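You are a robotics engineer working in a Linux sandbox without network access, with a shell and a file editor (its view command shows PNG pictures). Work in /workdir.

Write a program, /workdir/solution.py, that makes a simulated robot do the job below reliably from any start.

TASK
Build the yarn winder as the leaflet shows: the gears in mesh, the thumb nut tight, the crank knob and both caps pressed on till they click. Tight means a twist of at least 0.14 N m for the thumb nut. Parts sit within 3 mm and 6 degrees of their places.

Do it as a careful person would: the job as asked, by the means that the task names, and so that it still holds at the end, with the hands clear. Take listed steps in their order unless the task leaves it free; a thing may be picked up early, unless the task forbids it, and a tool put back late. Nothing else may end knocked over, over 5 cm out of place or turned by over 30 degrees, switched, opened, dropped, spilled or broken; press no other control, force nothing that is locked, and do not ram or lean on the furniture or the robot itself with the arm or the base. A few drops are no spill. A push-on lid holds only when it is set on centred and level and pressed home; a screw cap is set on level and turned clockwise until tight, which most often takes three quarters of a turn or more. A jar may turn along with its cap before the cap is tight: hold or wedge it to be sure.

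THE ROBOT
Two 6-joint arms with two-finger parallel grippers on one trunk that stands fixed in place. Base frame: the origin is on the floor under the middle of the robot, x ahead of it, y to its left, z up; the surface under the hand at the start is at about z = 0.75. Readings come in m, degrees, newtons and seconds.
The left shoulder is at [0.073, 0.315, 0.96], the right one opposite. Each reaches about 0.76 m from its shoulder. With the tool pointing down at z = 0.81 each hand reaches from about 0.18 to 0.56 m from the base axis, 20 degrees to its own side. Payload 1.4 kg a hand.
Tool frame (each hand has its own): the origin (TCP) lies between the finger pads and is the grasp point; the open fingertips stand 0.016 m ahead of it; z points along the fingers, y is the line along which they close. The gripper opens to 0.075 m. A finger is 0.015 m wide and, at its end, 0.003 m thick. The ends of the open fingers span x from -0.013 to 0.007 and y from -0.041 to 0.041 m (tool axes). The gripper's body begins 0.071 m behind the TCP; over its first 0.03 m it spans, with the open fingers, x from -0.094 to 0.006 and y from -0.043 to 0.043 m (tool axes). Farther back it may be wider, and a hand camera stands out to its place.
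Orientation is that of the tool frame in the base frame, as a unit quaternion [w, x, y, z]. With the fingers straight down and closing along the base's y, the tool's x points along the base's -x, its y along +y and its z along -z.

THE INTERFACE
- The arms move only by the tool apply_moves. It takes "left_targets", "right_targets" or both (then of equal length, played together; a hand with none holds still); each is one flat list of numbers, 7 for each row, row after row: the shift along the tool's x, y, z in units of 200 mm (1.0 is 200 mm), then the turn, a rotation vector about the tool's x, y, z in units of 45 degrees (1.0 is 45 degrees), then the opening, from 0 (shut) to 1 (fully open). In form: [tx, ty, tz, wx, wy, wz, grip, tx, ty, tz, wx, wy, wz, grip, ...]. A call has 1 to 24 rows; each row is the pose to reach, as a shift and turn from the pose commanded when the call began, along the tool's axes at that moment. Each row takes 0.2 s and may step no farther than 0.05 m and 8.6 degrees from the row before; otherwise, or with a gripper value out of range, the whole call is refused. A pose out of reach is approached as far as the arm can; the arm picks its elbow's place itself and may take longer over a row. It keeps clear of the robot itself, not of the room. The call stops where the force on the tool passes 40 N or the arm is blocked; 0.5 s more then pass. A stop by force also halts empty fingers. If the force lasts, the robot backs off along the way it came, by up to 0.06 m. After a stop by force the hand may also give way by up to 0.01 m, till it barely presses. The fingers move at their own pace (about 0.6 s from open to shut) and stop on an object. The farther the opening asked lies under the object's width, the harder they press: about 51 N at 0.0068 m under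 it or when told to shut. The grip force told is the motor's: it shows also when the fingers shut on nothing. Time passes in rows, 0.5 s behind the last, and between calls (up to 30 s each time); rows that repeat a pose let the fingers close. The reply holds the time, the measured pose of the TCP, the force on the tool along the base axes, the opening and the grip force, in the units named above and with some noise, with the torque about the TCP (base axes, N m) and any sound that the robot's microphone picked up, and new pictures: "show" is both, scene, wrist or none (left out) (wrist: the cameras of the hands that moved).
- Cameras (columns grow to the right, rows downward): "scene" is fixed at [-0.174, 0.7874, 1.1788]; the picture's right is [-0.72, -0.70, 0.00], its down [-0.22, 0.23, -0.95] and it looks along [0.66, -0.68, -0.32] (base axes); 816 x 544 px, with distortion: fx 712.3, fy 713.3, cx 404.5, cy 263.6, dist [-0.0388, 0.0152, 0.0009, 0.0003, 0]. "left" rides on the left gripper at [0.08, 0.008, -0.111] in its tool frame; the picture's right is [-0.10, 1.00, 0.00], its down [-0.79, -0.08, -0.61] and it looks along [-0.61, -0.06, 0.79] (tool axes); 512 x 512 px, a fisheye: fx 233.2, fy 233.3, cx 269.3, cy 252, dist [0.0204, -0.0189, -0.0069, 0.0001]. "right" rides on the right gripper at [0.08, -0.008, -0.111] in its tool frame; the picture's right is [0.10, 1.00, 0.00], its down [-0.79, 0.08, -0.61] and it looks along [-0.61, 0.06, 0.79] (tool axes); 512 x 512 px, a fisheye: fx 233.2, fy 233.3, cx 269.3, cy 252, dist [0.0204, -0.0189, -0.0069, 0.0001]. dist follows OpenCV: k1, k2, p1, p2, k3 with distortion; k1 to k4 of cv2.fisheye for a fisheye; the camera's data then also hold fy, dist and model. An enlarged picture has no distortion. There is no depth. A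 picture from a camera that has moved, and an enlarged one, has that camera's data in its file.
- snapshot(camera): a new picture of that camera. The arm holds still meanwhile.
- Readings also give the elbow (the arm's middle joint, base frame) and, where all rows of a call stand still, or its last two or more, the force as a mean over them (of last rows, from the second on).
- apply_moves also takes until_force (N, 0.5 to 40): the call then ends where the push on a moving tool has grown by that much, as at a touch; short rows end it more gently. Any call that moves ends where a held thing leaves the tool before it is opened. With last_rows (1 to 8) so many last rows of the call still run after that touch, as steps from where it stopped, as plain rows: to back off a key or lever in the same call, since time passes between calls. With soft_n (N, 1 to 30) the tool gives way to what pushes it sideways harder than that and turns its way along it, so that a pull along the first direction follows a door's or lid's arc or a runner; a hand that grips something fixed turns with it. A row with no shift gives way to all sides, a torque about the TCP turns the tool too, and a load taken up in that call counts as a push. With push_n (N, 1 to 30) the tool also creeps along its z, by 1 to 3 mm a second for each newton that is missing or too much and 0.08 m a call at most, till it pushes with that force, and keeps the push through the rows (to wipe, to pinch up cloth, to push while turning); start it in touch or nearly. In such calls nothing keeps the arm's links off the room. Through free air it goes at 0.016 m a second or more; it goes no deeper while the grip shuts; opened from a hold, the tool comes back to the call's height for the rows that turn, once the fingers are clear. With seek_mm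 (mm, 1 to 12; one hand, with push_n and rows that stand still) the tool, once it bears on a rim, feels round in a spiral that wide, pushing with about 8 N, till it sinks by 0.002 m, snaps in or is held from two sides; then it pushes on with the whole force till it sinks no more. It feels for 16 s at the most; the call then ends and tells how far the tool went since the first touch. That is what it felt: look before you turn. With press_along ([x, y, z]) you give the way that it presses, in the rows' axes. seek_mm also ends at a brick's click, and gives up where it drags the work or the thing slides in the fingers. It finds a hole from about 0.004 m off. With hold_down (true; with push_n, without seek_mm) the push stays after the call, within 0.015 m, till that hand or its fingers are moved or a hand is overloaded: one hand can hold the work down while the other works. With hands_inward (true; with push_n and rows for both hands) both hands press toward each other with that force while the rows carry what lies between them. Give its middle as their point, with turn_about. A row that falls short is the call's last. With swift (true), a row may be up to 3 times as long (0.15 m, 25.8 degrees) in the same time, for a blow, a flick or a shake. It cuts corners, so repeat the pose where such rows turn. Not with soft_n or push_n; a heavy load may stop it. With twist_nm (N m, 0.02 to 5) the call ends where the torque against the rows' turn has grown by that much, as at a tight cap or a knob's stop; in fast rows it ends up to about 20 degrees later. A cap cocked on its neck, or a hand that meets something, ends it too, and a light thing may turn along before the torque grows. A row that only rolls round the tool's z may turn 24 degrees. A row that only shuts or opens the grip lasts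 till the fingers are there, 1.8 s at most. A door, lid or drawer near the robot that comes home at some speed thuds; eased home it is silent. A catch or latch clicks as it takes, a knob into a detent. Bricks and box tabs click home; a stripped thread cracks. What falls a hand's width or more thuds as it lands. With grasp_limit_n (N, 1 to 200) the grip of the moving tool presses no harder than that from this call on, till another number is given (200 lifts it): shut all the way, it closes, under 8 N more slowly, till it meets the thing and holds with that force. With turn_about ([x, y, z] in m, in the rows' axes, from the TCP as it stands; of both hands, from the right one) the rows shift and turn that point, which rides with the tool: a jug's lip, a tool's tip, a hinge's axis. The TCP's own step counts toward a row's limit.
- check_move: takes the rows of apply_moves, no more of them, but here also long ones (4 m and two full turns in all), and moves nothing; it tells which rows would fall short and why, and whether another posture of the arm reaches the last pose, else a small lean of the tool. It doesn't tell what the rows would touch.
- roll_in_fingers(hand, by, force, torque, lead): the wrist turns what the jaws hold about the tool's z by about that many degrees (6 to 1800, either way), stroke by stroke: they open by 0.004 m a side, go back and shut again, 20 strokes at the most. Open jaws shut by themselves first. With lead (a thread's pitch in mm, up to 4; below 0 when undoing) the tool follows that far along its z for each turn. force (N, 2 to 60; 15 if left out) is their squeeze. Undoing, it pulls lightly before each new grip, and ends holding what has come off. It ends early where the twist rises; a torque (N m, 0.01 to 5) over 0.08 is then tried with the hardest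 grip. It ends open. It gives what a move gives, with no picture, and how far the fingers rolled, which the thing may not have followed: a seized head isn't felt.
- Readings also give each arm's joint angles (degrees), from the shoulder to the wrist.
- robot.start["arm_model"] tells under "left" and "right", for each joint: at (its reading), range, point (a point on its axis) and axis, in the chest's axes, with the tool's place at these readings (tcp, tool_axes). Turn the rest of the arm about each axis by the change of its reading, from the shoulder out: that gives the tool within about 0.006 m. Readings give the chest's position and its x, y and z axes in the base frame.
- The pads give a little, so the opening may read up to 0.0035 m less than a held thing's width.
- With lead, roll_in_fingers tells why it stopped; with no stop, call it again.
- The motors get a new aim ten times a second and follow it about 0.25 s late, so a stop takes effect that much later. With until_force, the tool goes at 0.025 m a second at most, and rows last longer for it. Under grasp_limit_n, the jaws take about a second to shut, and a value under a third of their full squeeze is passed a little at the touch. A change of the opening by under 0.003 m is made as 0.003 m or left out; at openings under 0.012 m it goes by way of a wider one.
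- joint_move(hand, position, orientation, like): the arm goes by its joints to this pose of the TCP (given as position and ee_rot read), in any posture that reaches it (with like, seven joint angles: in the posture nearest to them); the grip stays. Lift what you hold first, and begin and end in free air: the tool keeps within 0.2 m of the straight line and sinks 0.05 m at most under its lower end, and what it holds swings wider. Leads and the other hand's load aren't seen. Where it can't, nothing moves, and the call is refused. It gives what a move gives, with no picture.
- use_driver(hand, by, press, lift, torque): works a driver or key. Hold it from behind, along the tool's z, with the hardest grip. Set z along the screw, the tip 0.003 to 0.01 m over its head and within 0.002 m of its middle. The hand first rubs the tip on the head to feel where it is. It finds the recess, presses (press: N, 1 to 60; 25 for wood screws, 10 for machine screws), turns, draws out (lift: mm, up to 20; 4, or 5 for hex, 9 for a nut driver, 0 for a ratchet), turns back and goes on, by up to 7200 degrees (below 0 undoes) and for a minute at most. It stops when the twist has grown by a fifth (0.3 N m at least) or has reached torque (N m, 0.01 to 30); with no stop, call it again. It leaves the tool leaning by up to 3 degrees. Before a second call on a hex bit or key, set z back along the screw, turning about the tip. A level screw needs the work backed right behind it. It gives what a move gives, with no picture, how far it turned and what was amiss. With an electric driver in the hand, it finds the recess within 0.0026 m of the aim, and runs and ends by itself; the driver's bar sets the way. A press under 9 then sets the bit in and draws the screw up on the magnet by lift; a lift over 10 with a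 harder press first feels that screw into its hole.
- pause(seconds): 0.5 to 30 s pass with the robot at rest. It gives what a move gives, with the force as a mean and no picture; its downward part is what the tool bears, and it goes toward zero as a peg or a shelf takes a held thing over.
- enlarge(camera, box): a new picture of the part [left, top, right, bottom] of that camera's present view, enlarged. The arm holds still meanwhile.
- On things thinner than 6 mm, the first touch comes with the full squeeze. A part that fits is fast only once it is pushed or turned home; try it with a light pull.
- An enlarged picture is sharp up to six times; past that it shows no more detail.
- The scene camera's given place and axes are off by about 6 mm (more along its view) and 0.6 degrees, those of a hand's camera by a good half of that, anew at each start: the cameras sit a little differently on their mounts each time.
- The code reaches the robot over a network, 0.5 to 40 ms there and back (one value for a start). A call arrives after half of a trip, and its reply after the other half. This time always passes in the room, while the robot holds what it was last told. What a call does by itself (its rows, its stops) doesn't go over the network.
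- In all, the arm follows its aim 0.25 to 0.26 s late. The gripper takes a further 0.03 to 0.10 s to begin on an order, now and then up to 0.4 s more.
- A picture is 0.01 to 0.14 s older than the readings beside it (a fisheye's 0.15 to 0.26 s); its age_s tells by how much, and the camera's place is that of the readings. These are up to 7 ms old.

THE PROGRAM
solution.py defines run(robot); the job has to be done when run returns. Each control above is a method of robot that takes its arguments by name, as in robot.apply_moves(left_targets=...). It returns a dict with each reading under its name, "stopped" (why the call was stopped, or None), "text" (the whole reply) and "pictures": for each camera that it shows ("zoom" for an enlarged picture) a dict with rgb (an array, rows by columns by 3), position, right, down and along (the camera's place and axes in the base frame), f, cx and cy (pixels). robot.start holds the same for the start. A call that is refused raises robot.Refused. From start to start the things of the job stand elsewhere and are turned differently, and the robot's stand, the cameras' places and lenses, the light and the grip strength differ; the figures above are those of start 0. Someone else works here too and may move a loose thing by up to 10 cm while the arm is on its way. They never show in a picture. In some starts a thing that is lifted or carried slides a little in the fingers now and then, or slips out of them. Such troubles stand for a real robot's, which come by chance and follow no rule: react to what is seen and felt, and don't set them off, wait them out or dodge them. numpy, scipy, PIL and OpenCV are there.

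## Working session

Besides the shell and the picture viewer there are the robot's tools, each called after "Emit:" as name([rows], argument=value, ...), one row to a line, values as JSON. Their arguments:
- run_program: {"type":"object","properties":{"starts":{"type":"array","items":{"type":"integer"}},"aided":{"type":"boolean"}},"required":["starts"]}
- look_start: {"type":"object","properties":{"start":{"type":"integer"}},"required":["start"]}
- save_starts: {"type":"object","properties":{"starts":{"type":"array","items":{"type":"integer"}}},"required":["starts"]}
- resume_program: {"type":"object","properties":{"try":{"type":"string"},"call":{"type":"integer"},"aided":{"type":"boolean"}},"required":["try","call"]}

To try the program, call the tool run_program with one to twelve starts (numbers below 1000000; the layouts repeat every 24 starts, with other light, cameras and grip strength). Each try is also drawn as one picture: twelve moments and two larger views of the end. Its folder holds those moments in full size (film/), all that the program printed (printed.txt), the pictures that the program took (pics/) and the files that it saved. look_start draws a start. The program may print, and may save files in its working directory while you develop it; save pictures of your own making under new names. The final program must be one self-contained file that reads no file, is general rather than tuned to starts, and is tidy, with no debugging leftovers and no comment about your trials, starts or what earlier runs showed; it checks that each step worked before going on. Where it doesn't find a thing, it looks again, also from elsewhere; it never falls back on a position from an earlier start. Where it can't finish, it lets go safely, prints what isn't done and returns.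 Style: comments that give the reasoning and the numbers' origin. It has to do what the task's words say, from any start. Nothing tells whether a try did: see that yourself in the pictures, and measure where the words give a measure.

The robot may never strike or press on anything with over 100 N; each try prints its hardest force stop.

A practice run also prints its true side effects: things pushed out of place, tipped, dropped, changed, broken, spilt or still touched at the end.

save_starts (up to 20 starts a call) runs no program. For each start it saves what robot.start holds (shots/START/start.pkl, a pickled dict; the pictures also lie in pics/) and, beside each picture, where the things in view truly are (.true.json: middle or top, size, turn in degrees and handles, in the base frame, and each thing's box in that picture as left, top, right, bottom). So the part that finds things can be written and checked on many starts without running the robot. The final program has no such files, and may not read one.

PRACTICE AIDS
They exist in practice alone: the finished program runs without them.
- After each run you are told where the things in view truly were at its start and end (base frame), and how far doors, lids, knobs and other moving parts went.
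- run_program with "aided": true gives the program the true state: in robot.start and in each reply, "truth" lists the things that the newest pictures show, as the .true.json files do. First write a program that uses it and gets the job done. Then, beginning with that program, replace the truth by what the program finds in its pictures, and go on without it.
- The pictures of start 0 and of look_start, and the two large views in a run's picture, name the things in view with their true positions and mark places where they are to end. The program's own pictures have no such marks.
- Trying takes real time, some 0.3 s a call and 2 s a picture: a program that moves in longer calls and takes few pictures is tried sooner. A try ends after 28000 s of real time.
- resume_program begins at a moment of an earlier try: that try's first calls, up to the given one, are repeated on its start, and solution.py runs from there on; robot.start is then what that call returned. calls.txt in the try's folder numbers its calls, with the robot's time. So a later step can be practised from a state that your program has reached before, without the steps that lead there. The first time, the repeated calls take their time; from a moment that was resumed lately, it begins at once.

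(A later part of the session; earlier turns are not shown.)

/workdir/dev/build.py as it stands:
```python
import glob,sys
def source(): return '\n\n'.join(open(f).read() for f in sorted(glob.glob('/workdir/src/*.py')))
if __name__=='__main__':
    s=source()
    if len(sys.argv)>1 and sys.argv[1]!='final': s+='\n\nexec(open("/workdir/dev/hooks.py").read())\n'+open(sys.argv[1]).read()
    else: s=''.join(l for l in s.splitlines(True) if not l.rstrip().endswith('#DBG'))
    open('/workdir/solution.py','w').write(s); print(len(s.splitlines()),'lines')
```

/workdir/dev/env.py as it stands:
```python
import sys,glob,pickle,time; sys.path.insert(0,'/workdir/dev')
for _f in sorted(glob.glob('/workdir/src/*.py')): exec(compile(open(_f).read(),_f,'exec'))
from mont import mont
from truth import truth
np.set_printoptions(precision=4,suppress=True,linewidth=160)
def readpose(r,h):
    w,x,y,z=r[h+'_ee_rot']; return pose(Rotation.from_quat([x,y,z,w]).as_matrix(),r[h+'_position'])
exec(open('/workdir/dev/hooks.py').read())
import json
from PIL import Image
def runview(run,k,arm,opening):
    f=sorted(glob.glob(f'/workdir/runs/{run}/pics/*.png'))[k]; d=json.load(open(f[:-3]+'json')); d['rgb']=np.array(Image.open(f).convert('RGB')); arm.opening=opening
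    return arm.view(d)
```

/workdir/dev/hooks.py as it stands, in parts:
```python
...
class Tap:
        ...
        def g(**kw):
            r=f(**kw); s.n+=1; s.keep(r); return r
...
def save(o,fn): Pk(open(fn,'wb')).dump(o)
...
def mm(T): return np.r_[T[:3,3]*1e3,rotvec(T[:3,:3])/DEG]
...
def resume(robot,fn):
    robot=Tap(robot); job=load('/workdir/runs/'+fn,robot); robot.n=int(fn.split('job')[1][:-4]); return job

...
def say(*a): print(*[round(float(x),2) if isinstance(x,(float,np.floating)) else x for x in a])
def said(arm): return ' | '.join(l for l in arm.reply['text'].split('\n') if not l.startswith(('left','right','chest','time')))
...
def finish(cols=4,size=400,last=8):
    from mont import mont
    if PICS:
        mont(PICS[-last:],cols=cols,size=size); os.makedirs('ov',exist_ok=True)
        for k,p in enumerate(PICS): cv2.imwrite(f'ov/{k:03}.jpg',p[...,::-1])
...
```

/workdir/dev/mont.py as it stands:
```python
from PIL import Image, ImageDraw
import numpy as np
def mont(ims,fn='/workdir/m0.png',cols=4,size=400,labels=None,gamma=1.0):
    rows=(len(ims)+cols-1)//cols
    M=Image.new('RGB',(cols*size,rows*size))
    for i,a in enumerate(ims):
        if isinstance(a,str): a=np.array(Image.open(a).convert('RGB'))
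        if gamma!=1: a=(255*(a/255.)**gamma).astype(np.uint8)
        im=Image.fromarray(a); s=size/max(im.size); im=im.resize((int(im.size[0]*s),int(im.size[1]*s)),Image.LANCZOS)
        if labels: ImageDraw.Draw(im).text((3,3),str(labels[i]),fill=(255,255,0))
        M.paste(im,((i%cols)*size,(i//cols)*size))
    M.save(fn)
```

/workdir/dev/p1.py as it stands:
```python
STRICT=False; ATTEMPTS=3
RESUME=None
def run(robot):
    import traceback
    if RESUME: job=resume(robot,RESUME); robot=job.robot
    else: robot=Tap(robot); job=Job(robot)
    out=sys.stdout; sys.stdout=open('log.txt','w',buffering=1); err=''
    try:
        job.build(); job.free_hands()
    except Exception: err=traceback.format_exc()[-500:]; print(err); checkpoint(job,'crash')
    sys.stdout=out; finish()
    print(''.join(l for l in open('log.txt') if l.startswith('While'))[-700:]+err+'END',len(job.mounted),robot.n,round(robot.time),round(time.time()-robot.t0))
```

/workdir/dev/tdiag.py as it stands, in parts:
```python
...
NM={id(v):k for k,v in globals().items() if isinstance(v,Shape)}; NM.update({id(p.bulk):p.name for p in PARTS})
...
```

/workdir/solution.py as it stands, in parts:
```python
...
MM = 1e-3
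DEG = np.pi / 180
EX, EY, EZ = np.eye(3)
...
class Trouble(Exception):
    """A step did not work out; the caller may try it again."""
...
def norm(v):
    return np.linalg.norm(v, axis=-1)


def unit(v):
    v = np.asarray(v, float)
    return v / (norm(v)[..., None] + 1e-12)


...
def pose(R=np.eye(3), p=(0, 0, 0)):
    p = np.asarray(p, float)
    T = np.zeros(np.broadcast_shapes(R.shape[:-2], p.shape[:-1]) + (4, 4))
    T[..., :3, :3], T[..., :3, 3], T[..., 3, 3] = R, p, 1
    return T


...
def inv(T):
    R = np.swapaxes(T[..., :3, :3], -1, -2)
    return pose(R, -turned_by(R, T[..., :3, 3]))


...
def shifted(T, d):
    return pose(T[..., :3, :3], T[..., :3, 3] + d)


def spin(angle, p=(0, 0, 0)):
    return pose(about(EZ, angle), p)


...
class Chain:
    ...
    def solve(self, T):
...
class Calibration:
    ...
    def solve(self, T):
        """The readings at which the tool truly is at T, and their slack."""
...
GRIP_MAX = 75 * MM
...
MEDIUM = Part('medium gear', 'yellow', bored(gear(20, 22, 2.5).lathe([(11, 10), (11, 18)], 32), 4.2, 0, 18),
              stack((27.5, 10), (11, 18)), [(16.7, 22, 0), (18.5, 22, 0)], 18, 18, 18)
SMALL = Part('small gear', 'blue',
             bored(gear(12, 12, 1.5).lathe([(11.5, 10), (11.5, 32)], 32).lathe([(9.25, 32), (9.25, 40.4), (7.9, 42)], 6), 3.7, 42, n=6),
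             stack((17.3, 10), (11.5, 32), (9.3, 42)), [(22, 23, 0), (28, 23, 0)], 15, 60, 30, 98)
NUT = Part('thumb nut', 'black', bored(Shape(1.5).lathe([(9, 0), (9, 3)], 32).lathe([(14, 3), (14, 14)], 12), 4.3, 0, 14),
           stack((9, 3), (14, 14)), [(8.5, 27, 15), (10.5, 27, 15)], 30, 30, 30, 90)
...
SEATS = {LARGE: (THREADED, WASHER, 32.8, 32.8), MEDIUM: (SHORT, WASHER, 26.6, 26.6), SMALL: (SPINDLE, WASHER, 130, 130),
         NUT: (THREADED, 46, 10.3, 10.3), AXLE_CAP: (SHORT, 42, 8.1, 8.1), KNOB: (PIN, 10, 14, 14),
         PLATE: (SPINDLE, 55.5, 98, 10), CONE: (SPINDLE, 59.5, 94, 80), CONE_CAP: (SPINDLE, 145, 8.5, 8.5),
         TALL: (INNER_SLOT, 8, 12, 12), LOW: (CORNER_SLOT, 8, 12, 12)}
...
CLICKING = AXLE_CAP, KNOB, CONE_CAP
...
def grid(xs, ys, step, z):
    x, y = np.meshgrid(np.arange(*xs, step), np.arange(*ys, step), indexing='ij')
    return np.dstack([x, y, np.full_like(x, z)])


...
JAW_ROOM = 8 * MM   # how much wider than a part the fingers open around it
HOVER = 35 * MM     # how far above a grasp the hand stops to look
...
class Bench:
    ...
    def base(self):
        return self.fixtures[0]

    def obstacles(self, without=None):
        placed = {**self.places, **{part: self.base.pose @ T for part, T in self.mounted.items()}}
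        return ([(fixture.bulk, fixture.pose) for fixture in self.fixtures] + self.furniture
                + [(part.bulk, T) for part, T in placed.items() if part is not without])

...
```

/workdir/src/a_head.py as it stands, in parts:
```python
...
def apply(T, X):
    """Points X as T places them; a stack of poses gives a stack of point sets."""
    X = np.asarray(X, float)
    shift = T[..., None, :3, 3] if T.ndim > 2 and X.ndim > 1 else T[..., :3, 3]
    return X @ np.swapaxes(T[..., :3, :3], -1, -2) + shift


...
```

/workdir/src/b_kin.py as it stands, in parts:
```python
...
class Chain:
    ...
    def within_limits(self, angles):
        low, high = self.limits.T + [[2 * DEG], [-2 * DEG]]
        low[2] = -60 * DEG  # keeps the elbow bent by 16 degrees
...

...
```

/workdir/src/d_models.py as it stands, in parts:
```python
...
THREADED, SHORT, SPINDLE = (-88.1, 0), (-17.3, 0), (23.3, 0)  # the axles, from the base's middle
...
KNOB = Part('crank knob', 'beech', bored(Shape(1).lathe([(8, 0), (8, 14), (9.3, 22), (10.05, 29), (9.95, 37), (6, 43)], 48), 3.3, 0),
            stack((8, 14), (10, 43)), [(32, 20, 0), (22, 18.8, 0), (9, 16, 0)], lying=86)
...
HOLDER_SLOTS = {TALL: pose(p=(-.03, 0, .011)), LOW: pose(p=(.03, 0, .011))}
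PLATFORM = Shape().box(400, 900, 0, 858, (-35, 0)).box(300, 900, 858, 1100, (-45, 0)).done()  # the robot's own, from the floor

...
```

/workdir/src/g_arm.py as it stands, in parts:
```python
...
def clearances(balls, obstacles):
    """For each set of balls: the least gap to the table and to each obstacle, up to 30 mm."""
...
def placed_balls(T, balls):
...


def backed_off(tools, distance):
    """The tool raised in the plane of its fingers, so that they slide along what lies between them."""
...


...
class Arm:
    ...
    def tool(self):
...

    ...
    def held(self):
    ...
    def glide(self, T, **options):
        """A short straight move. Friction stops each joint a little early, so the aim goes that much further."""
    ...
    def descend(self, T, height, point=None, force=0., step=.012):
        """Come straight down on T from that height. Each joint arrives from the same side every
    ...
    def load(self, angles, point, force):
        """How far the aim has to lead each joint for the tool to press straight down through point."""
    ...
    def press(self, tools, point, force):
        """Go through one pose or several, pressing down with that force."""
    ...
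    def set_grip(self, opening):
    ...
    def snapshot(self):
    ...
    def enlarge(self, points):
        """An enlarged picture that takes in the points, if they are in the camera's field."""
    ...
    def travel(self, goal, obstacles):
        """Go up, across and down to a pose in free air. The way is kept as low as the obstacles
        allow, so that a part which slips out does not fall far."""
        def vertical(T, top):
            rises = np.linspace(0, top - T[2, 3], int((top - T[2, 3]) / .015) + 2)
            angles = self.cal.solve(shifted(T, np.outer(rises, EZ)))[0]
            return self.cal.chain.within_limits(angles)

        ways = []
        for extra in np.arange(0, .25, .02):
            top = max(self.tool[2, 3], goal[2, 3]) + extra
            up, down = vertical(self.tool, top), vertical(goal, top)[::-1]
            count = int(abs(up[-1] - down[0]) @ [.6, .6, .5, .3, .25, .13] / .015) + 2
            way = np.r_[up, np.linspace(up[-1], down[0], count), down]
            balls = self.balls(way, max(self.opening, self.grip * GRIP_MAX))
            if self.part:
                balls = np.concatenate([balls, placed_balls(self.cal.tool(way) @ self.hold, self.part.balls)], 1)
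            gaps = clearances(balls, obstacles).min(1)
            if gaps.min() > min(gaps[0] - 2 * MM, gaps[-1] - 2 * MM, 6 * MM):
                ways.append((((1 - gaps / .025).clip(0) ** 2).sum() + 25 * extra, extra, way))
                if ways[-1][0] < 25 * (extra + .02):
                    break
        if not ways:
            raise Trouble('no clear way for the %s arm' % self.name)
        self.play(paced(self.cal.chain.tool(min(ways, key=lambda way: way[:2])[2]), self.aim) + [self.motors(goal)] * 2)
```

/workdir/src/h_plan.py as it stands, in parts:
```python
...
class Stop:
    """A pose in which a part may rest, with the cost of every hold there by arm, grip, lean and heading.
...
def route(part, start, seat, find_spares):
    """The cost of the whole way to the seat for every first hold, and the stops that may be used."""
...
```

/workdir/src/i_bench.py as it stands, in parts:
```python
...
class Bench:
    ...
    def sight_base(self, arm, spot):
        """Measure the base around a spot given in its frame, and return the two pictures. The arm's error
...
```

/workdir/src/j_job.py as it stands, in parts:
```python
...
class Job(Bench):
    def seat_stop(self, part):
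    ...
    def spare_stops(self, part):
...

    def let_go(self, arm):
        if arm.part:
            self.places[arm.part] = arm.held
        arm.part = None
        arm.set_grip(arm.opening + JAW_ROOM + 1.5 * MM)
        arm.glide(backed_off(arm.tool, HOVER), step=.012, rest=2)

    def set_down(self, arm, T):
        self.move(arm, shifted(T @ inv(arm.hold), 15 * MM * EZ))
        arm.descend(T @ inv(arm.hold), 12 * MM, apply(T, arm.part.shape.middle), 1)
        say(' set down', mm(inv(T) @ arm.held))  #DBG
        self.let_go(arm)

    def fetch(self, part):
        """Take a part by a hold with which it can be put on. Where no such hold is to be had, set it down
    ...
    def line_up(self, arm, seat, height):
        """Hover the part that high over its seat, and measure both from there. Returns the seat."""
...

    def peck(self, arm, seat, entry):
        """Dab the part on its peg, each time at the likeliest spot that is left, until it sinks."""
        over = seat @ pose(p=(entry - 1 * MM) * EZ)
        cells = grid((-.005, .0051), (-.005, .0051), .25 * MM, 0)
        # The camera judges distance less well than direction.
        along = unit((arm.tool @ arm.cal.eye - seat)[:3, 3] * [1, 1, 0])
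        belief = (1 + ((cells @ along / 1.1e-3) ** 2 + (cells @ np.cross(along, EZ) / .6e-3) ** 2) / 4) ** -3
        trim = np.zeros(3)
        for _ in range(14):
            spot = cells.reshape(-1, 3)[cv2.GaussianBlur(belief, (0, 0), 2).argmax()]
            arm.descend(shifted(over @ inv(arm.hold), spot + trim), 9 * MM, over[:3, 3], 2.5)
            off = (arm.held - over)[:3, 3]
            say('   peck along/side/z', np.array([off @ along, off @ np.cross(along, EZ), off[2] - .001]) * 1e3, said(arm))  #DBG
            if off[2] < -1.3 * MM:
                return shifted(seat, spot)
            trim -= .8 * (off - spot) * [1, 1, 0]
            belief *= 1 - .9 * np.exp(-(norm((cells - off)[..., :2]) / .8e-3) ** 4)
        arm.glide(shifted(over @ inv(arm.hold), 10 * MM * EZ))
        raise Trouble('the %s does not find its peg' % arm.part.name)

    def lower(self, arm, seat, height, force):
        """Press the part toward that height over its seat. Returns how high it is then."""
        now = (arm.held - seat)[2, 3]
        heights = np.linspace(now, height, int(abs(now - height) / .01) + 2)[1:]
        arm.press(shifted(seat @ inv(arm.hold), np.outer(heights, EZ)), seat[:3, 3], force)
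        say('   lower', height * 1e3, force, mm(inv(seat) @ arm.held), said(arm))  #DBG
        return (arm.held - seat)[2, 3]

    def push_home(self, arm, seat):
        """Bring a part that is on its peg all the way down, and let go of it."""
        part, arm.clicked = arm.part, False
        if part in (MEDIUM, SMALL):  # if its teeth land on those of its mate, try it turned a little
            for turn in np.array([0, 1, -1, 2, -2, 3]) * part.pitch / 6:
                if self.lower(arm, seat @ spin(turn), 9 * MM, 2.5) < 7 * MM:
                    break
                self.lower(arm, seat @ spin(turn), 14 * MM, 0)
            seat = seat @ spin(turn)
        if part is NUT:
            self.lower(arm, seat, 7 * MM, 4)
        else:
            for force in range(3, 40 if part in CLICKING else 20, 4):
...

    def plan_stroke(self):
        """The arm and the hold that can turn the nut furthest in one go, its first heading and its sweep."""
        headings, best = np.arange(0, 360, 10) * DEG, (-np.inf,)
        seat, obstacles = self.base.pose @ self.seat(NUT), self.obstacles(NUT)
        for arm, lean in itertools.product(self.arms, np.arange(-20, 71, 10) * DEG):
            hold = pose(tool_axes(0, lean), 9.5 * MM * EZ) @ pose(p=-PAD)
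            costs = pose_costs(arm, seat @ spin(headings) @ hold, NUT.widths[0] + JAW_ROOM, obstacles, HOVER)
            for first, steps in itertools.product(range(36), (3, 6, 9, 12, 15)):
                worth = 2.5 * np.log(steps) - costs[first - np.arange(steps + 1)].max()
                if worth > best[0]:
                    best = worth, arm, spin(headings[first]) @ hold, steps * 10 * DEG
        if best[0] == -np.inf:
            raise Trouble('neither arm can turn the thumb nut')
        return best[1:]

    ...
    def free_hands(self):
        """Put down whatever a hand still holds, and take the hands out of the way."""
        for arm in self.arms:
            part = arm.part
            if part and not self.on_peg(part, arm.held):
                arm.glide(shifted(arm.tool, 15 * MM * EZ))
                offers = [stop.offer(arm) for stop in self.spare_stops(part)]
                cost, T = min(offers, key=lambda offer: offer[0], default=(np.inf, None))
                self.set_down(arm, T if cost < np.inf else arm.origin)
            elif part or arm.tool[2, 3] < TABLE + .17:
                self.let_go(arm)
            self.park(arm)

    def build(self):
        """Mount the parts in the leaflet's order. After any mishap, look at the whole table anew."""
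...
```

View /workdir/m0.png

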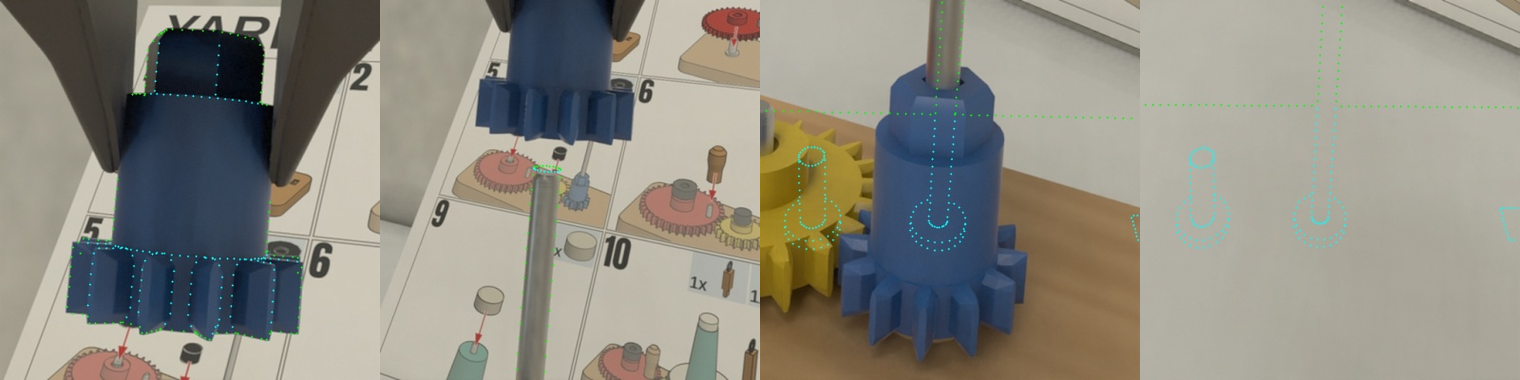

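```bash
cd /workdir && grep -A28 -m1 'grasp small' runs/028_start1/log.txt | cut -c1-100 | head -22; for n in 2 8; do grep -A12 -m1 'grasp small' runs/028_start$n/log.txt | cut -c1-100; done; python3 - <<'EOF'
import sys,glob; sys.path.insert(0,'/workdir/dev')
from mont import mont
ov=sorted(glob.glob('/workdir/runs/028_start1/ov/*.jpg')); print(len(ov))
mont(ov[-7:-2],cols=5,size=300)
EOF
```

```text
grasp small gear left 1 -20.0 0.98
 lies [-0.16 -0.08 -0.59  0.21  0.05  0.49] 0.82
 gripped [-0.28 -0.17 -0.86] 21.4 23.0
 held [ 0.14 -0.03  0.5   0.11 -0.49  0.02] 0.8
 held [-0.12 -0.01  0.17  0.03 -0.22  0.01] 0.77
 base [ 0.27 -1.3   0.83] [0.   0.03 0.13] 0.67
 mate [-0.02 -0.04  0.01  0.01 -0.   -0.06] 0.82
   peck along/side/z [-2.17  0.09 -2.1 ] 
   peck along/side/z [ 0.21 -0.06 -1.89] 
   peck along/side/z [-1.44  0.52 -1.97] 
   peck along/side/z [-0.56  0.03 -2.2 ] 
   peck along/side/z [ 1.59  0.48 -2.33] 
   lower 9.0 2.5 [ -6.39 -12.97  30.23  -2.78   1.67   0.89] 
   lower 14.0 0 [ -6.26 -13.18  31.35  -2.89   1.93   0.62] 
   lower 9.0 2.5 [ -4.84 -12.61  29.57  -2.13   1.89   0.39] 
   lower 14.0 0 [ -4.55 -13.23  30.88  -2.41   1.67   0.57] 
   lower 9.0 2.5 [ -7.84 -12.54  30.34  -2.75   2.08   1.08] 
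   lower 14.0 0 [ -7.7  -12.72  31.29  -2.81   2.21   0.94] 
   lower 9.0 2.5 [ -3.07 -13.06  29.56  -1.71   1.37   0.56] 
   lower 14.0 0 [ -2.87 -13.9   31.38  -2.46   1.35   0.97] 
   lower 9.0 2.5 [ -8.89 -12.74  30.32  -3.06   2.63   2.1 ] 
   lower 14.0 0 [ -9.07 -12.56  31.55  -2.93   2.96   2.16] 
grasp small gear left 1 -20.0 0.61
 lies [-1.45  0.29  0.97 -0.02  0.29  0.26] 0.8
 gripped [-0.79 -0.03  0.16] 21.5 23.0
 held [-0.28 -0.08 -0.05 -0.   -0.62 -0.01] 0.75
 held [-0.03 -0.01  0.04  0.04 -0.29 -0.02] 0.7
 base [ 2.26 -0.07  1.21] [ 0.06  0.05 -0.22] 0.76
 mate [ 0.11 -0.01 -0.05 -0.    0.01  0.14] 0.92
   peck along/side/z [-1.01 -0.94 -6.11] 
   lower 9.0 2.5 [ 0.18 -1.47  7.11 -0.43  0.34 -0.16] 
   lower 14.0 0 [-0.07 -0.07 10.34 -0.08  0.08 -0.07] 
   lower 9.0 2.5 [ 0.41 -1.51  5.64 -0.45 -0.02  0.12] 
   lower 0.0 3 [ 0.75 -1.43 -1.19 -0.46 -0.14  0.1 ] 
   lower 0.0 0 [ 0.14 -0.87 -0.47 -0.34 -0.02  0.01] 
grasp small gear left 1 -20.0 0.53
 lies [-2.92  0.53  0.6  -0.29  0.46  0.07] 0.75
 gripped [ 0.44 -0.25 -0.57] 21.8 23.0
 held [ 0.22  0.01 -0.46 -0.06  0.75 -0.07] 0.84
 held [ 0.04 -0.01 -0.09  0.07 -0.17  0.  ] 0.82
 base [1.33 0.05 1.6 ] [-0.04  0.03  0.14] 0.73
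 mate [ 0.11 -0.    0.02 -0.02 -0.03 -0.  ] 0.85
   peck along/side/z [ 0.06  0.56 -8.72] 
   lower 9.0 2.5 [-0.58  0.97  6.06  0.25 -0.22  0.15] 
   lower 0.0 3 [-0.05  0.86 -0.06  0.03 -0.39 -0.14] 
   lower 0.0 0 [-1.6   0.7   0.49 -0.07  0.02 -0.22] 
 base [ 3.45 -1.36 -0.54] [-0.01  0.   -0.38] 0.0
While fitting the small gear: the base is not where it was.
25
```

View /workdir/m0.png

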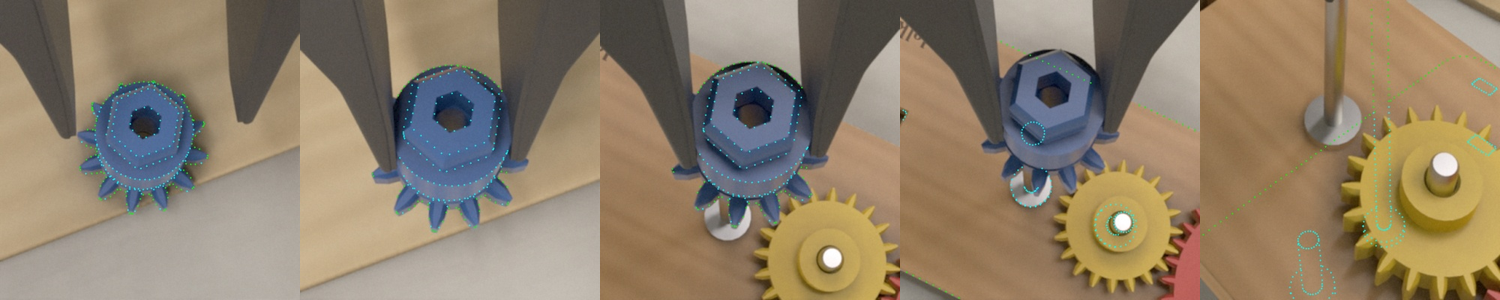

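```bash
cd /workdir && for r in 026_start3 028_start3 028_start2; do python3 - $r <<'EOF'
import sys,glob,os
r=sys.argv[1]; fs=sorted(glob.glob(f'/workdir/runs/{r}/pics/*.png')); t=[os.path.getmtime(f) for f in fs]
print(r,len(fs),[(os.path.basename(fs[k])[:3],round(t[k]-t[0])) for k in range(0,len(fs),10)],[ (os.path.basename(f),round(os.path.getmtime(f)-t[0])) for f in glob.glob(f'/workdir/runs/{r}/*.pkl')])
EOF
done; ls -la --time-style=full-iso runs/028_start*/log.txt; du -sh runs; df -h /workdir | tail -1
```

```text
026_start3 69 [('000', 0), ('021', 0), ('047', 0), ('085', 0), ('127', 0), ('162', 0), ('198', 0)] [('job190.pkl', 1798604185)]
028_start3 121 [('000', 0), ('021', 0), ('047', 0), ('085', 0), ('127', 0), ('165', 0), ('198', 0), ('239', 0), ('277', 0), ('300', 0), ('323', 0), ('346', 0), ('368', 0)] [('job204.pkl', 1798616767), ('job175.pkl', 1798616675)]
028_start2 133 [('000', 0), ('023', 0), ('049', 0), ('089', 0), ('130', 0), ('168', 0), ('206', 0), ('248', 0), ('275', 0), ('304', 0), ('334', 0), ('356', 0), ('380', 0), ('402', 0)] [('job223.pkl', 1798616795), ('job249.pkl', 1798616858)]
-rw-r--r-- 1 agent agent 5684 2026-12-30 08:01:25.720894497 +0000 runs/028_start1/log.txt
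-rw-r--r-- 1 agent agent 3610 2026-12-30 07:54:28.008874528 +0000 runs/028_start2/log.txt
-rw-r--r-- 1 agent agent 3987 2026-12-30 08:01:13.648893920 +0000 runs/028_start3/log.txt
-rw-r--r-- 1 agent agent 3558 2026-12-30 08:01:24.816894454 +0000 runs/028_start8/log.txt
2.2G	runs
/dev/vda        252G  3.9G   78G   5% /
```

```bash
cd /workdir
python3 - <<'EOF'
s=open('src/j_job.py').read()
old=s[s.index("    def let_go(self, arm):"):s.index("    def set_down(")]
new='''    def let_go(self, arm):
        """Open the fingers, and raise them until nothing is left between them."""
        if arm.part:
            self.places[arm.part] = arm.held
        arm.part = None
        arm.set_grip(arm.opening + JAW_ROOM + 1.5 * MM)
        tools = backed_off(arm.tool, np.arange(HOVER, .16, .01))
        angles, slack = arm.cal.solve(tools)
        gaps = clearances(arm.balls(angles, 0), self.obstacles()).min(1)
        enough = (gaps > 8 * MM) | np.r_[slack[1:] < -3 * DEG, True]
        arm.glide(tools[enough.argmax()], step=.012, rest=2)

'''
s=s.replace(old,new)
old=s[s.index("    def peck(self"):s.index("    def plan_stroke(")]
new='''    def peck(self, arm, seat, entry):
        """Dab the part on its peg, each time at the likeliest spot that is left, until it sinks.
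        The first dab is 3 mm off on purpose: it tells how high the part stays when it misses."""
        over = seat @ pose(p=(entry - 1 * MM) * EZ)
        cells = grid((-.005, .0051), (-.005, .0051), .25 * MM, 0)
        # The camera judges distance less well than direction.
        along = unit((arm.tool @ arm.cal.eye - seat)[:3, 3] * [1, 1, 0])
        across = np.cross(along, EZ)
        belief = (1 + ((cells @ along / 1.1e-3) ** 2 + (cells @ across / .7e-3) ** 2) / 4) ** -3
        spot, trim, top = 3 * MM * across, np.zeros(3), -3 * MM
        for count in range(25):
            arm.descend(shifted(over @ inv(arm.hold), spot + trim), 9 * MM, over[:3, 3], 2.5)
            off = (arm.held - over)[:3, 3]
            say('   peck along/side/z', np.array([off @ along, off @ across, off[2] - .001]) * 1e3, said(arm))  #DBG
            if off[2] < top - 1.8 * MM:
                return shifted(seat, spot)
            top = max(top, off[2])
            trim -= .8 * (off - spot) * [1, 1, 0]
            if count:
                belief *= 1 - .9 * np.exp(-(norm((cells - off)[..., :2]) / .8e-3) ** 4)
            spot = cells.reshape(-1, 3)[cv2.GaussianBlur(belief, (0, 0), 2).argmax()]
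        arm.glide(shifted(over @ inv(arm.hold), 10 * MM * EZ))
        raise Trouble('the %s does not find its peg' % arm.part.name)

    def lower(self, arm, seat, height, force):
        """Press the part toward that height over its seat. Returns how high it is then."""
        now = (arm.held - seat)[2, 3]
        while True:  # in stages, since the force grows with the way that the part fails to follow
            stage = max(height, now - 20 * MM)
            arm.press(shifted(seat @ inv(arm.hold), np.outer([(now + stage) / 2, stage], EZ)), seat[:3, 3], force)
            now = (arm.held - seat)[2, 3]
            say('   lower', stage * 1e3, force, mm(inv(seat) @ arm.held), said(arm))  #DBG
            if stage == height:
                return now
            if now > stage + 12 * MM:
                raise Trouble('the %s sticks on its way down' % arm.part.name)

    def push_home(self, arm, seat):
        """Bring a part that is on its peg all the way down, and let go of it."""
        part, arm.clicked = arm.part, False
        if part in (MEDIUM, SMALL):  # if its teeth land on those of its mate, try it turned a little
            for turn in np.array([0, 1, -1, 2, -2, 3]) * part.pitch / 6:
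                if self.lower(arm, seat @ spin(turn), 5 * MM, 3) < 7 * MM:
                    break
                self.lower(arm, seat @ spin(turn), 16 * MM, 0)
            seat = seat @ spin(turn)
        if part is NUT:
            self.lower(arm, seat, 7 * MM, 4)
        else:
            for force in range(3, 40 if part in CLICKING else 20, 4):
                height = self.lower(arm, seat, 0, force)
                if arm.clicked if part in CLICKING else height < 1.5 * MM:
                    break
        self.lower(arm, seat, max((arm.held - seat)[2, 3], 0), 0)
        self.let_go(arm)
        if part in CLICKING and not arm.clicked:
            raise Trouble('the %s has not clicked' % part.name)

'''
s=s.replace(old,new)
s=s.replace('''                arm.glide(shifted(arm.tool, 15 * MM * EZ))
''','''                off = (arm.held - self.base.pose @ self.seat(part))[:3, 3]
                threaded = SEATS[part][2] * MM - off[2] if norm(off[:2]) < .02 else 0
                arm.glide(shifted(arm.tool, (max(threaded, 0) + 15 * MM) * EZ), step=.012)
''')
open('src/j_job.py','w').write(s)
s=open('src/g_arm.py').read()
s=s.replace('''            balls = self.balls(way, max(self.opening, self.grip * GRIP_MAX))
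            if self.part:
                balls = np.concatenate([balls, placed_balls(self.cal.tool(way) @ self.hold, self.part.balls)], 1)
            gaps = clearances(balls, obstacles).min(1)
''','''            more = (placed_balls(self.cal.tool(way) @ self.hold, self.part.balls) if self.part
                    else self.balls(way, self.grip * GRIP_MAX))
            gaps = clearances(np.concatenate([self.balls(way, self.opening), more], 1), obstacles).min(1)
''')
open('src/g_arm.py','w').write(s)
s=open('dev/p1.py').read()
s=s.replace("RESUME=None","RESUME=os.path.exists('/workdir/dev/resume.txt') and open('/workdir/dev/resume.txt').read().strip()").replace("ATTEMPTS=3","ATTEMPTS=2")
open('dev/p1.py','w').write(s)
EOF
cat > dev/go.sh <<'EOF'
#!/bin/bash
# go.sh [RUN/jobN.pkl] : build the dev program, resuming or not
cd /workdir; python3 dev/build.py dev/p1.py >/dev/null
if [ -n "$1" ]; then sed -i "s|^RESUME=.*|RESUME='$1'; STRICT=${2:-True}|" solution.py; else sed -i "s|^RESUME=.*|RESUME=None|" solution.py; fi; grep '^RESUME' solution.py
EOF
chmod +x dev/go.sh; dev/go.sh 028_start1/job362.pkl
```

```text
RESUME='028_start1/job362.pkl'; STRICT=True
```

Emit:
resume_program(try="028_start1", call=362, aided=true)

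```text
start 1: the program ran to its end; ended at 1389 s after 347 calls; force stops 0; side effects: none; picture: runs/029_start1/film.png
truly, at the start (base frame, m): yarn winder base middle [0.471, 0.003, 0.827], turned -98.0 degrees; large gear middle [0.548, 0.327, 0.77], turned -38.0 degrees; medium gear middle [0.347, 0.173, 0.763], turned -112.0 degrees; small gear middle [0.522, 0.209, 0.779], turned -90.0 degrees; yarn plate middle [0.473, -0.356, 0.766], turned -20.0 degrees; winding cone middle [0.565, -0.236, 0.8], turned -58.0 degrees; tall yarn guide middle [0.567, -0.323, 0.814], turned -98.0 degrees; short yarn guide middle [0.559, -0.382, 0.794], turned -98.0 degrees; thumb nut middle [0.442, 0.256, 0.765], turned 14.0 degrees; axle cap middle [0.357, 0.335, 0.764], turned 44.0 degrees; crank knob middle [0.356, 0.242, 0.768], turned 8.0 degrees; cone cap middle [0.385, -0.237, 0.764], turned -103.0 degrees; gear board middle [0.455, 0.295, 0.754], turned -90.0 degrees; cone board middle [0.475, -0.3, 0.762], turned -98.0 degrees
truly, at the end (base frame, m): yarn winder base middle [0.471, 0.004, 0.827], turned -98.0 degrees; large gear middle [0.482, 0.091, 0.787], turned 68.0 degrees; medium gear middle [0.473, 0.021, 0.784], turned -26.0 degrees; small gear middle [0.468, -0.019, 0.796], turned 37.0 degrees; yarn plate middle [0.473, -0.356, 0.766], turned -20.0 degrees; winding cone middle [0.565, -0.236, 0.8], turned -58.0 degrees; tall yarn guide middle [0.567, -0.323, 0.814], turned -98.0 degrees; short yarn guide middle [0.559, -0.382, 0.794], turned -98.0 degrees; thumb nut middle [0.482, 0.091, 0.805], turned 22.0 degrees; axle cap middle [0.473, 0.021, 0.8], turned 149.0 degrees; crank knob middle [0.356, 0.24, 0.767], turned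 -56.0 degrees; cone cap middle [0.385, -0.237, 0.764], turned -103.0 degrees; gear board middle [0.455, 0.295, 0.754], turned -90.0 degrees; yarn winder leaflet middle [0.735, -0.005, 0.883], turned -90.0 degrees; cone board middle [0.475, -0.3, 0.762], turned -98.0 degrees
While fitting the crank knob: no clear way for the left arm.
94, in fetch
    arm = self.grasp(part, costs)
  File "solution.py", line 1650, in grasp
    self.move(arm, backed_off(T @ hold, HOVER))
    ~~~~~~~~~^^^^^^^^^^^^^^^^^^^^^^^^^^^^^^^^^^
  File "solution.py", line 1478, in move
    arm.travel(backed_off(goal, 10 * MM), self.obstacles())
    ~~~~~~~~~~^^^^^^^^^^^^^^^^^^^^^^^^^^^^^^^^^^^^^^^^^^^^^
  File "solution.py", line 1296, in travel
    raise Trouble('no clear way for the %s arm' % self.name)
<run_path>.Trouble: no clear way for the left arm
END 5 709 1389 1078
```

```bash
cd /workdir && cut -c1-130 runs/029_start1/log.txt | grep -v '^      ' | head -90; ls runs/029_start1/*.pkl
```

```text
grasp small gear left 1 -20.0 0.98
 lies [-0.36  0.2  -0.37  0.32  0.05  0.5 ] 0.8
 gripped [ 0.12 -0.01  0.2 ] 21.4 23.0
 held [ 1.12 -0.03  1.14 -0.23 -0.65  0.03] 0.73
 held [-0.02  0.04 -0.09  0.06 -0.48  0.09] 0.68
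 base [ 0.38 -1.41  1.32] [-0.01  0.02  0.21] 0.72
 mate [-0.04  0.01 -0.03  0.02 -0.02 -0.12] 0.79
   peck along/side/z [-3.71  4.1  -9.83] 
   lower 100.17 3 [ 0.59  3.37 87.94  1.19 -0.49 -0.21] 
   lower 67.94 3 [ 0.19  3.87 61.42  1.18  0.02 -0.31] 
   lower 41.42 3 [ 1.16  4.14 34.11  1.12 -0.36 -0.46] 
   lower 14.11 3 [ 0.49  3.54  7.37  1.12 -0.36 -0.46] 
   lower 5.0 3 [ 0.47  3.88 -1.9   1.07 -0.45 -0.45] 
   lower 0.0 3 [ 0.49  3.75 -2.2   1.07 -0.45 -0.45] 
   lower 0.0 0 [ 0.65  1.55 -1.1   0.56 -0.16 -0.25] 
 base [-1.35 -1.11 -0.29] [ 0.03 -0.06 -0.06] 0.72
 base [ 0.51 -2.26  0.03] [-0.03  0.05 -0.04] 0.77
 inspected small gear [ -0.14  -0.44  -0.16  -0.18  -0.3  -30.25] [np.float64(0.89), np.float64(0.88), np.float64(0.52)]
[checkpoint 396 small gear 844 s]
grasp thumb nut left 1 0.0 0.51
 lies [-0.12 -0.42 -0.68 -0.07  0.14 -0.72] 0.84
 gripped [0.11 0.48 0.32] 26.1 27.0
 held [-0.3   0.07  0.78 -0.07  1.43  0.03] 0.78
 held [ 0.17 -0.06 -0.45  0.1  -0.43  0.04] 0.87
 base [-0.1   2.15 -2.15] [-0.01 -0.04  0.08] 0.72
   peck along/side/z [-0.84  3.28 -1.23] 
   peck along/side/z [-0.49  0.04 -3.35] 
   lower 7.0 4 [ 0.06 -0.06  6.61  0.22 -0.17 -0.01] 
   lower 6.61 0 [ 0.23 -0.52  7.61  0.22 -0.17 -0.13] 
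screw left 10.0 150.0
 base [-0.2   0.02  0.08] [ 0.   -0.05 -0.13] 0.78
  nut 0 0.0 7.61 [ 0.15  0.22  7.2  -0.15 -0.04 -0.19] 0.82 0.0
 base [-0.07  0.07  0.05] [-0.   -0.04 -0.07] 0.78
  nut 3 443.63 5.66 [  0.09   0.18   5.66  -0.14  -0.07 -17.57] 0.76 0.19
 base [-0.22 -0.01 -0.37] [-0.01 -0.04  0.1 ] 0.76
  nut 6 443.1 4.12 [  0.11   0.25   4.16  -0.19  -0.15 -12.94] 0.78 0.21
 base [-0.23  0.13  0.33] [-0.01 -0.05  0.05] 0.75
  nut 9 442.18 2.63 [  0.14   0.24   2.71  -0.14  -0.1  -12.55] 0.74 0.72
 base [ 0.26  0.05 -0.2 ] [-0.01 -0.04 -0.02] 0.76
  nut 12 449.09 1.15 [  0.08   0.17   1.    -0.13  -0.17 -16.06] 0.77 0.49
 base [-0.64  0.85  0.99] [-0.06 -0.09  0.08] 0.72
 base [ 0.08 -0.56  0.16] [ 0.02 -0.03 -0.07] 0.72
 inspected thumb nut [  0.18   0.1    0.01   0.19   0.1  -31.04] [np.float64(0.79), np.float64(0.66), np.float64(0.35)]
[checkpoint 677 thumb nut 1327 s]
grasp axle cap left 1 0.0 1.76
 lies [-1.16  0.24 -0.87  0.05 -0.01 -0.01] 0.81
 gripped [ 0.15  0.39 -0.01] 16.9 18.0
 held [-0.56  0.22  0.07 -0.06 -0.36 -0.  ] 0.54
 held [-0.56  0.01  0.14  0.01  0.17  0.  ] 0.65
 base [ 0.66 -0.8  -0.52] [ 0.04 -0.01  0.06] 0.78
   peck along/side/z [ 1.63  2.38 -2.42] 
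   peck along/side/z [-0.16  0.61 -8.7 ] 
   lower 0.0 3 [-0.12  0.84 -1.21  0.08 -0.16 -0.12] 
   lower 0.0 7 [ 0.19  1.02 -2.65 -0.02 -0.41 -0.18] 
   lower 0.0 11 [ 0.6   1.21 -3.83 -0.11 -0.88 -0.2 ] 
   lower 0.0 15 [ 0.77  0.41 -4.93 -0.1  -0.87 -0.15] 
   lower 0.0 19 [ 1.21  0.48 -6.47 -0.22 -0.76 -0.3 ] 
   lower 0.0 23 [ 1.25  0.87 -7.86 -0.33 -0.89 -0.31] heard: snap
   lower 0.0 0 [ 0.28  1.37 -1.46 -0.13 -0.41 -0.29] 
 base [-0.44  1.53  0.78] [-0.05 -0.11  0.09] 0.73
 base [ 0.75  1.04 -0.41] [-0.08  0.04 -0.18] 0.76
 inspected axle cap [  -0.13    0.14   -0.12    0.12    0.13 -150.36] [np.float64(0.85), np.float64(0.85), np.float64(0.49)]
[checkpoint 709 axle cap 1389 s]
grasp crank knob left 1 -50.0 2.66
While fitting the crank knob: no clear way for the left arm.
94, in fetch
    arm = self.grasp(part, costs)
  File "solution.py", line 1650, in grasp
    self.move(arm, backed_off(T @ hold, HOVER))
    ~~~~~~~~~^^^^^^^^^^^^^^^^^^^^^^^^^^^^^^^^^^
  File "solution.py", line 1478, in move
    arm.travel(backed_off(goal, 10 * MM), self.obstacles())
    ~~~~~~~~~~^^^^^^^^^^^^^^^^^^^^^^^^^^^^^^^^^^^^^^^^^^^^^
  File "solution.py", line 1296, in travel
    raise Trouble('no clear way for the %s arm' % self.name)
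<run_path>.Trouble: no clear way for the left arm

[checkpoint 709 crash 1389 s]
runs/029_start1/job396.pkl
runs/029_start1/job677.pkl
runs/029_start1/job709.pkl
```

```bash
cd /workdir && cat > dev/t.py <<'EOF'
exec(open('/workdir/dev/tdiag.py').read().split("def diag")[0])
job=load('runs/029_start1/job709.pkl'); p=KNOB
start,seat=Stop(p,job.places[p],job.arms,job.obstacles(p)),job.seat_stop(p); costs,stops=route(p,start,seat,lambda:job.spare_stops(p))
i=np.unravel_index(costs.argmin(),costs.shape); arm=job.arms[i[0]]; goal=backed_off(job.places[p]@p.holds[i[1:]],HOVER+.01)
print(mm(job.places[p]),job.places[p][:3,2],'goal',goal[:3,3],goal[:3,2],arm.cal.solve(goal)[0]/DEG,'now',arm.tool[:3,3],arm.angles/DEG)
ob=job.obstacles()
for rise in (0,.03,.06,.1,.15,.2):
    a,s=arm.cal.solve(shifted(goal,rise*EZ)[None]); B=arm.balls(arm.cal.chain.within_limits(a),.028); g=[(round(clearances(B,[o])[0,-1]*1e3,1),NM[id(o[0])]) for o in ob]; print(rise,s/DEG,sorted(g)[:2])
ov=sorted(glob.glob('runs/029_start1/ov/*.jpg')); mont(ov[1:4],cols=3,size=420)
EOF
export OMP_NUM_THREADS=1; python3 dev/t.py
```

```text
[ 365.99  246.66  765.19  118.31    8.16 -125.94] [-0.99 -0.15  0.06] goal [0.34 0.24 0.82] [ 0.59  0.08 -0.81] [-17.4   -4.83  62.81  -6.35  14.41 -23.06] now [0.46 0.13 0.94] [-12.38  26.47  -6.57  53.58 -43.7   72.1 ]
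0 [22.19] [(np.float64(-0.8), 'PLATFORM'), (np.float64(30.0), 'BASE_BULK')]
0.03 [26.2] [(np.float64(-3.6), 'PLATFORM'), (np.float64(30.0), 'BASE_BULK')]
0.06 [30.95] [(np.float64(9.2), 'PLATFORM'), (np.float64(30.0), 'BASE_BULK')]
0.1 [38.25] [(np.float64(16.8), 'PLATFORM'), (np.float64(30.0), 'BASE_BULK')]
0.15 [47.15] [(np.float32(30.0), 'BASE_BULK'), (np.float32(30.0), 'BOARD_BULK')]
0.2 [36.03] [(np.float32(30.0), 'BASE_BULK'), (np.float32(30.0), 'BOARD_BULK')]
```

View /workdir/m0.png

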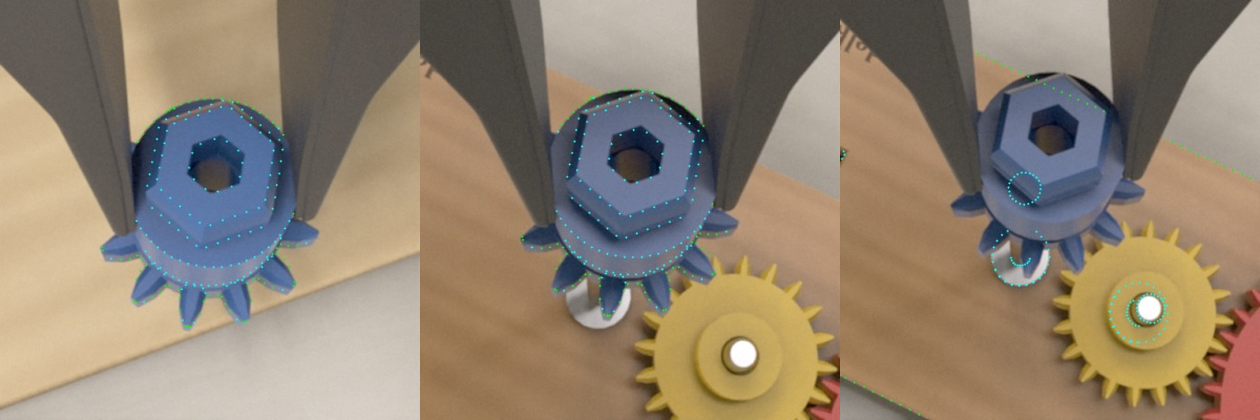

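```bash
cd /workdir && sed -i 's/\.box(300, 900, 858, 1100, (-45, 0))//' src/d_models.py && cat > dev/p2.py <<'EOF'
STRICT=True
def run(robot):
    job=resume(robot,'028_start1/job362.pkl'); robot=job.robot; part=SMALL
    def tr(arm,tag):
        arm.snapshot(); d=robot.truth; b=d['yarn winder base']; B=spin(b['yaw']*DEG,b['centre']); g=d[part.name]
        mine=apply(inv(job.base.pose)@arm.held,part.shape.middle)-np.r_[SPINDLE,0]*MM
        print(tag,'true',(apply(inv(B),g['centre'])-np.r_[SPINDLE,-77]*MM)*1e3,g['tilt'],'mine',mine*1e3,arm.held[:2,2]/DEG)
    arm,seat=job.fetch(part); seat=job.line_up(arm,seat,.138); tr(arm,'hover')
    V=job.sight_base(arm,job.seat(part)[:3,3]+.128*EZ); save((job,V,arm.enlarge(apply(arm.held,part.bulk.hull))),'hov.pkl')
    for d in ((.03,0),(-.03,0),(0,.03),(0,0)):
        arm.descend(shifted(seat@pose(p=.138*EZ)@inv(arm.hold),np.r_[d,0]),9*MM); job.sight_base(arm,job.seat(part)[:3,3]+.128*EZ); tr(arm,str(d))
    over=seat@pose(p=.129*EZ)
    for d in ((0,0),(2,0),(0,2),(-2,0),(0,-2)):
        arm.descend(shifted(over@inv(arm.hold),job.base.pose[:3,:3]@np.r_[d,0]*MM),9*MM,over[:3,3],2.5); tr(arm,str(d))
    finish(cols=4,last=8)
EOF
python3 dev/build.py dev/p2.py
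```

```text
1924 lines
```

Emit:
resume_program(try="028_start1", call=362, aided=true)

```text
start 1: the program ran to its end; ended at 833 s after 44 calls; force stops 0; side effects: winder small is still touched; picture: runs/030_start1/film.png
truly, at the start (base frame, m): yarn winder base middle [0.471, 0.003, 0.827], turned -98.0 degrees; large gear middle [0.548, 0.327, 0.77], turned -38.0 degrees; medium gear middle [0.347, 0.173, 0.763], turned -112.0 degrees; small gear middle [0.522, 0.209, 0.779], turned -90.0 degrees; yarn plate middle [0.473, -0.356, 0.766], turned -20.0 degrees; winding cone middle [0.565, -0.236, 0.8], turned -58.0 degrees; tall yarn guide middle [0.567, -0.323, 0.814], turned -98.0 degrees; short yarn guide middle [0.559, -0.382, 0.794], turned -98.0 degrees; thumb nut middle [0.442, 0.256, 0.765], turned 14.0 degrees; axle cap middle [0.357, 0.335, 0.764], turned 44.0 degrees; crank knob middle [0.356, 0.242, 0.768], turned 8.0 degrees; cone cap middle [0.385, -0.237, 0.764], turned -103.0 degrees; gear board middle [0.455, 0.295, 0.754], turned -90.0 degrees; cone board middle [0.475, -0.3, 0.762], turned -98.0 degrees
truly, at the end (base frame, m): yarn winder base middle [0.471, 0.003, 0.827], turned -98.0 degrees; large gear middle [0.483, 0.091, 0.787], turned 67.0 degrees; medium gear middle [0.473, 0.021, 0.784], turned -26.0 degrees; small gear middle [0.465, -0.018, 0.925], turned 37.0 degrees; yarn plate middle [0.473, -0.356, 0.766], turned -20.0 degrees; winding cone middle [0.565, -0.236, 0.8], turned -58.0 degrees; tall yarn guide middle [0.567, -0.323, 0.814], turned -98.0 degrees; short yarn guide middle [0.559, -0.382, 0.794], turned -98.0 degrees; thumb nut middle [0.442, 0.256, 0.765], turned 14.0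 degrees; axle cap middle [0.357, 0.335, 0.764], turned 44.0 degrees; crank knob middle [0.356, 0.24, 0.767], turned -56.0 degrees; cone cap middle [0.385, -0.237, 0.764], turned -103.0 degrees; yarn winder leaflet middle [0.735, -0.005, 0.883], turned -90.0 degrees; cone board middle [0.475, -0.3, 0.762], turned -98.0 degrees; gear board middle [0.455, 0.295, 0.754], turned -90.0 degrees
grasp small gear left 1 -20.0 0.98
 lies [-0.1   0.27 -0.5   0.27  0.07  0.54] 0.84
 gripped [-0.44 -0.02 -0.31] 21.4 23.0
 held [ 0.61 -0.03  0.97 -0.13 -0.56 -0.01] 0.76
 held [-0.09 -0.02  0.11  0.13 -0.73  0.02] 0.71
 base [ 0.23 -1.58  0.75] [0.01 0.02 0.1 ] 0.67
 mate [ 0.   -0.02  0.01  0.01 -0.02 -0.06] 0.82
hover true [ -3.79  -2.31 180.  ] 0 mine [ -1.2   -1.4  178.28] [1.25 0.01]
 base [ 0.03 -0.07  0.35] [-0.01  0.03  0.02] 0.7
 base [ 0.04  0.   -0.57] [-0.02  0.01  0.03] 0.65
(0.03, 0) true [ -6.97  27.54 186.  ] 1 mine [ -3.45  28.98 183.9 ] [ 0.2  -0.23]
 base [ 0.   -0.16  0.74] [-0.    0.02  0.02] 0.76
(-0.03, 0) true [  1.24 -30.89 182.  ] 1 mine [  3.98 -30.49 180.04] [ 0.12 -0.09]
 base [ 0.17  0.12 -0.12] [-0.03  0.04  0.19] 0.68
(0, 0.03) true [-32.79  -4.36 183.  ] 1 mine [-29.72  -3.68 181.42] [ 0.03 -0.21]
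 base [-0.37  0.16 -0.66] [-0.01  0.03 -0.23] 0.7
(0, 0) true [ -1.95  -1.04 185.  ] 1 mine [  0.29  -0.17 183.57] [0.33 0.2 ]
(0, 0) true [ -2.8   -2.17 176.  ] 1 mine [  0.8   -1.85 172.78] [0.36 0.14]
(2, 0) true [ -0.11   0.23 169.  ] 0 mine [  4.12  -0.84 166.57] [0.9  0.46]
(0, 2) true [ -2.09  -0.05 175.  ] 1 mine [  0.75   0.05 172.96] [0.66 0.47]
(-2, 0) true [ -4.92  -1.46 175.  ] 1 mine [ -1.41  -1.5  172.78] [0.75 0.62]
(0, -2) true [ -1.67  -3.02 175.  ] 1 mine [  1.33  -3.8  172.81] [0.66 0.32]
```

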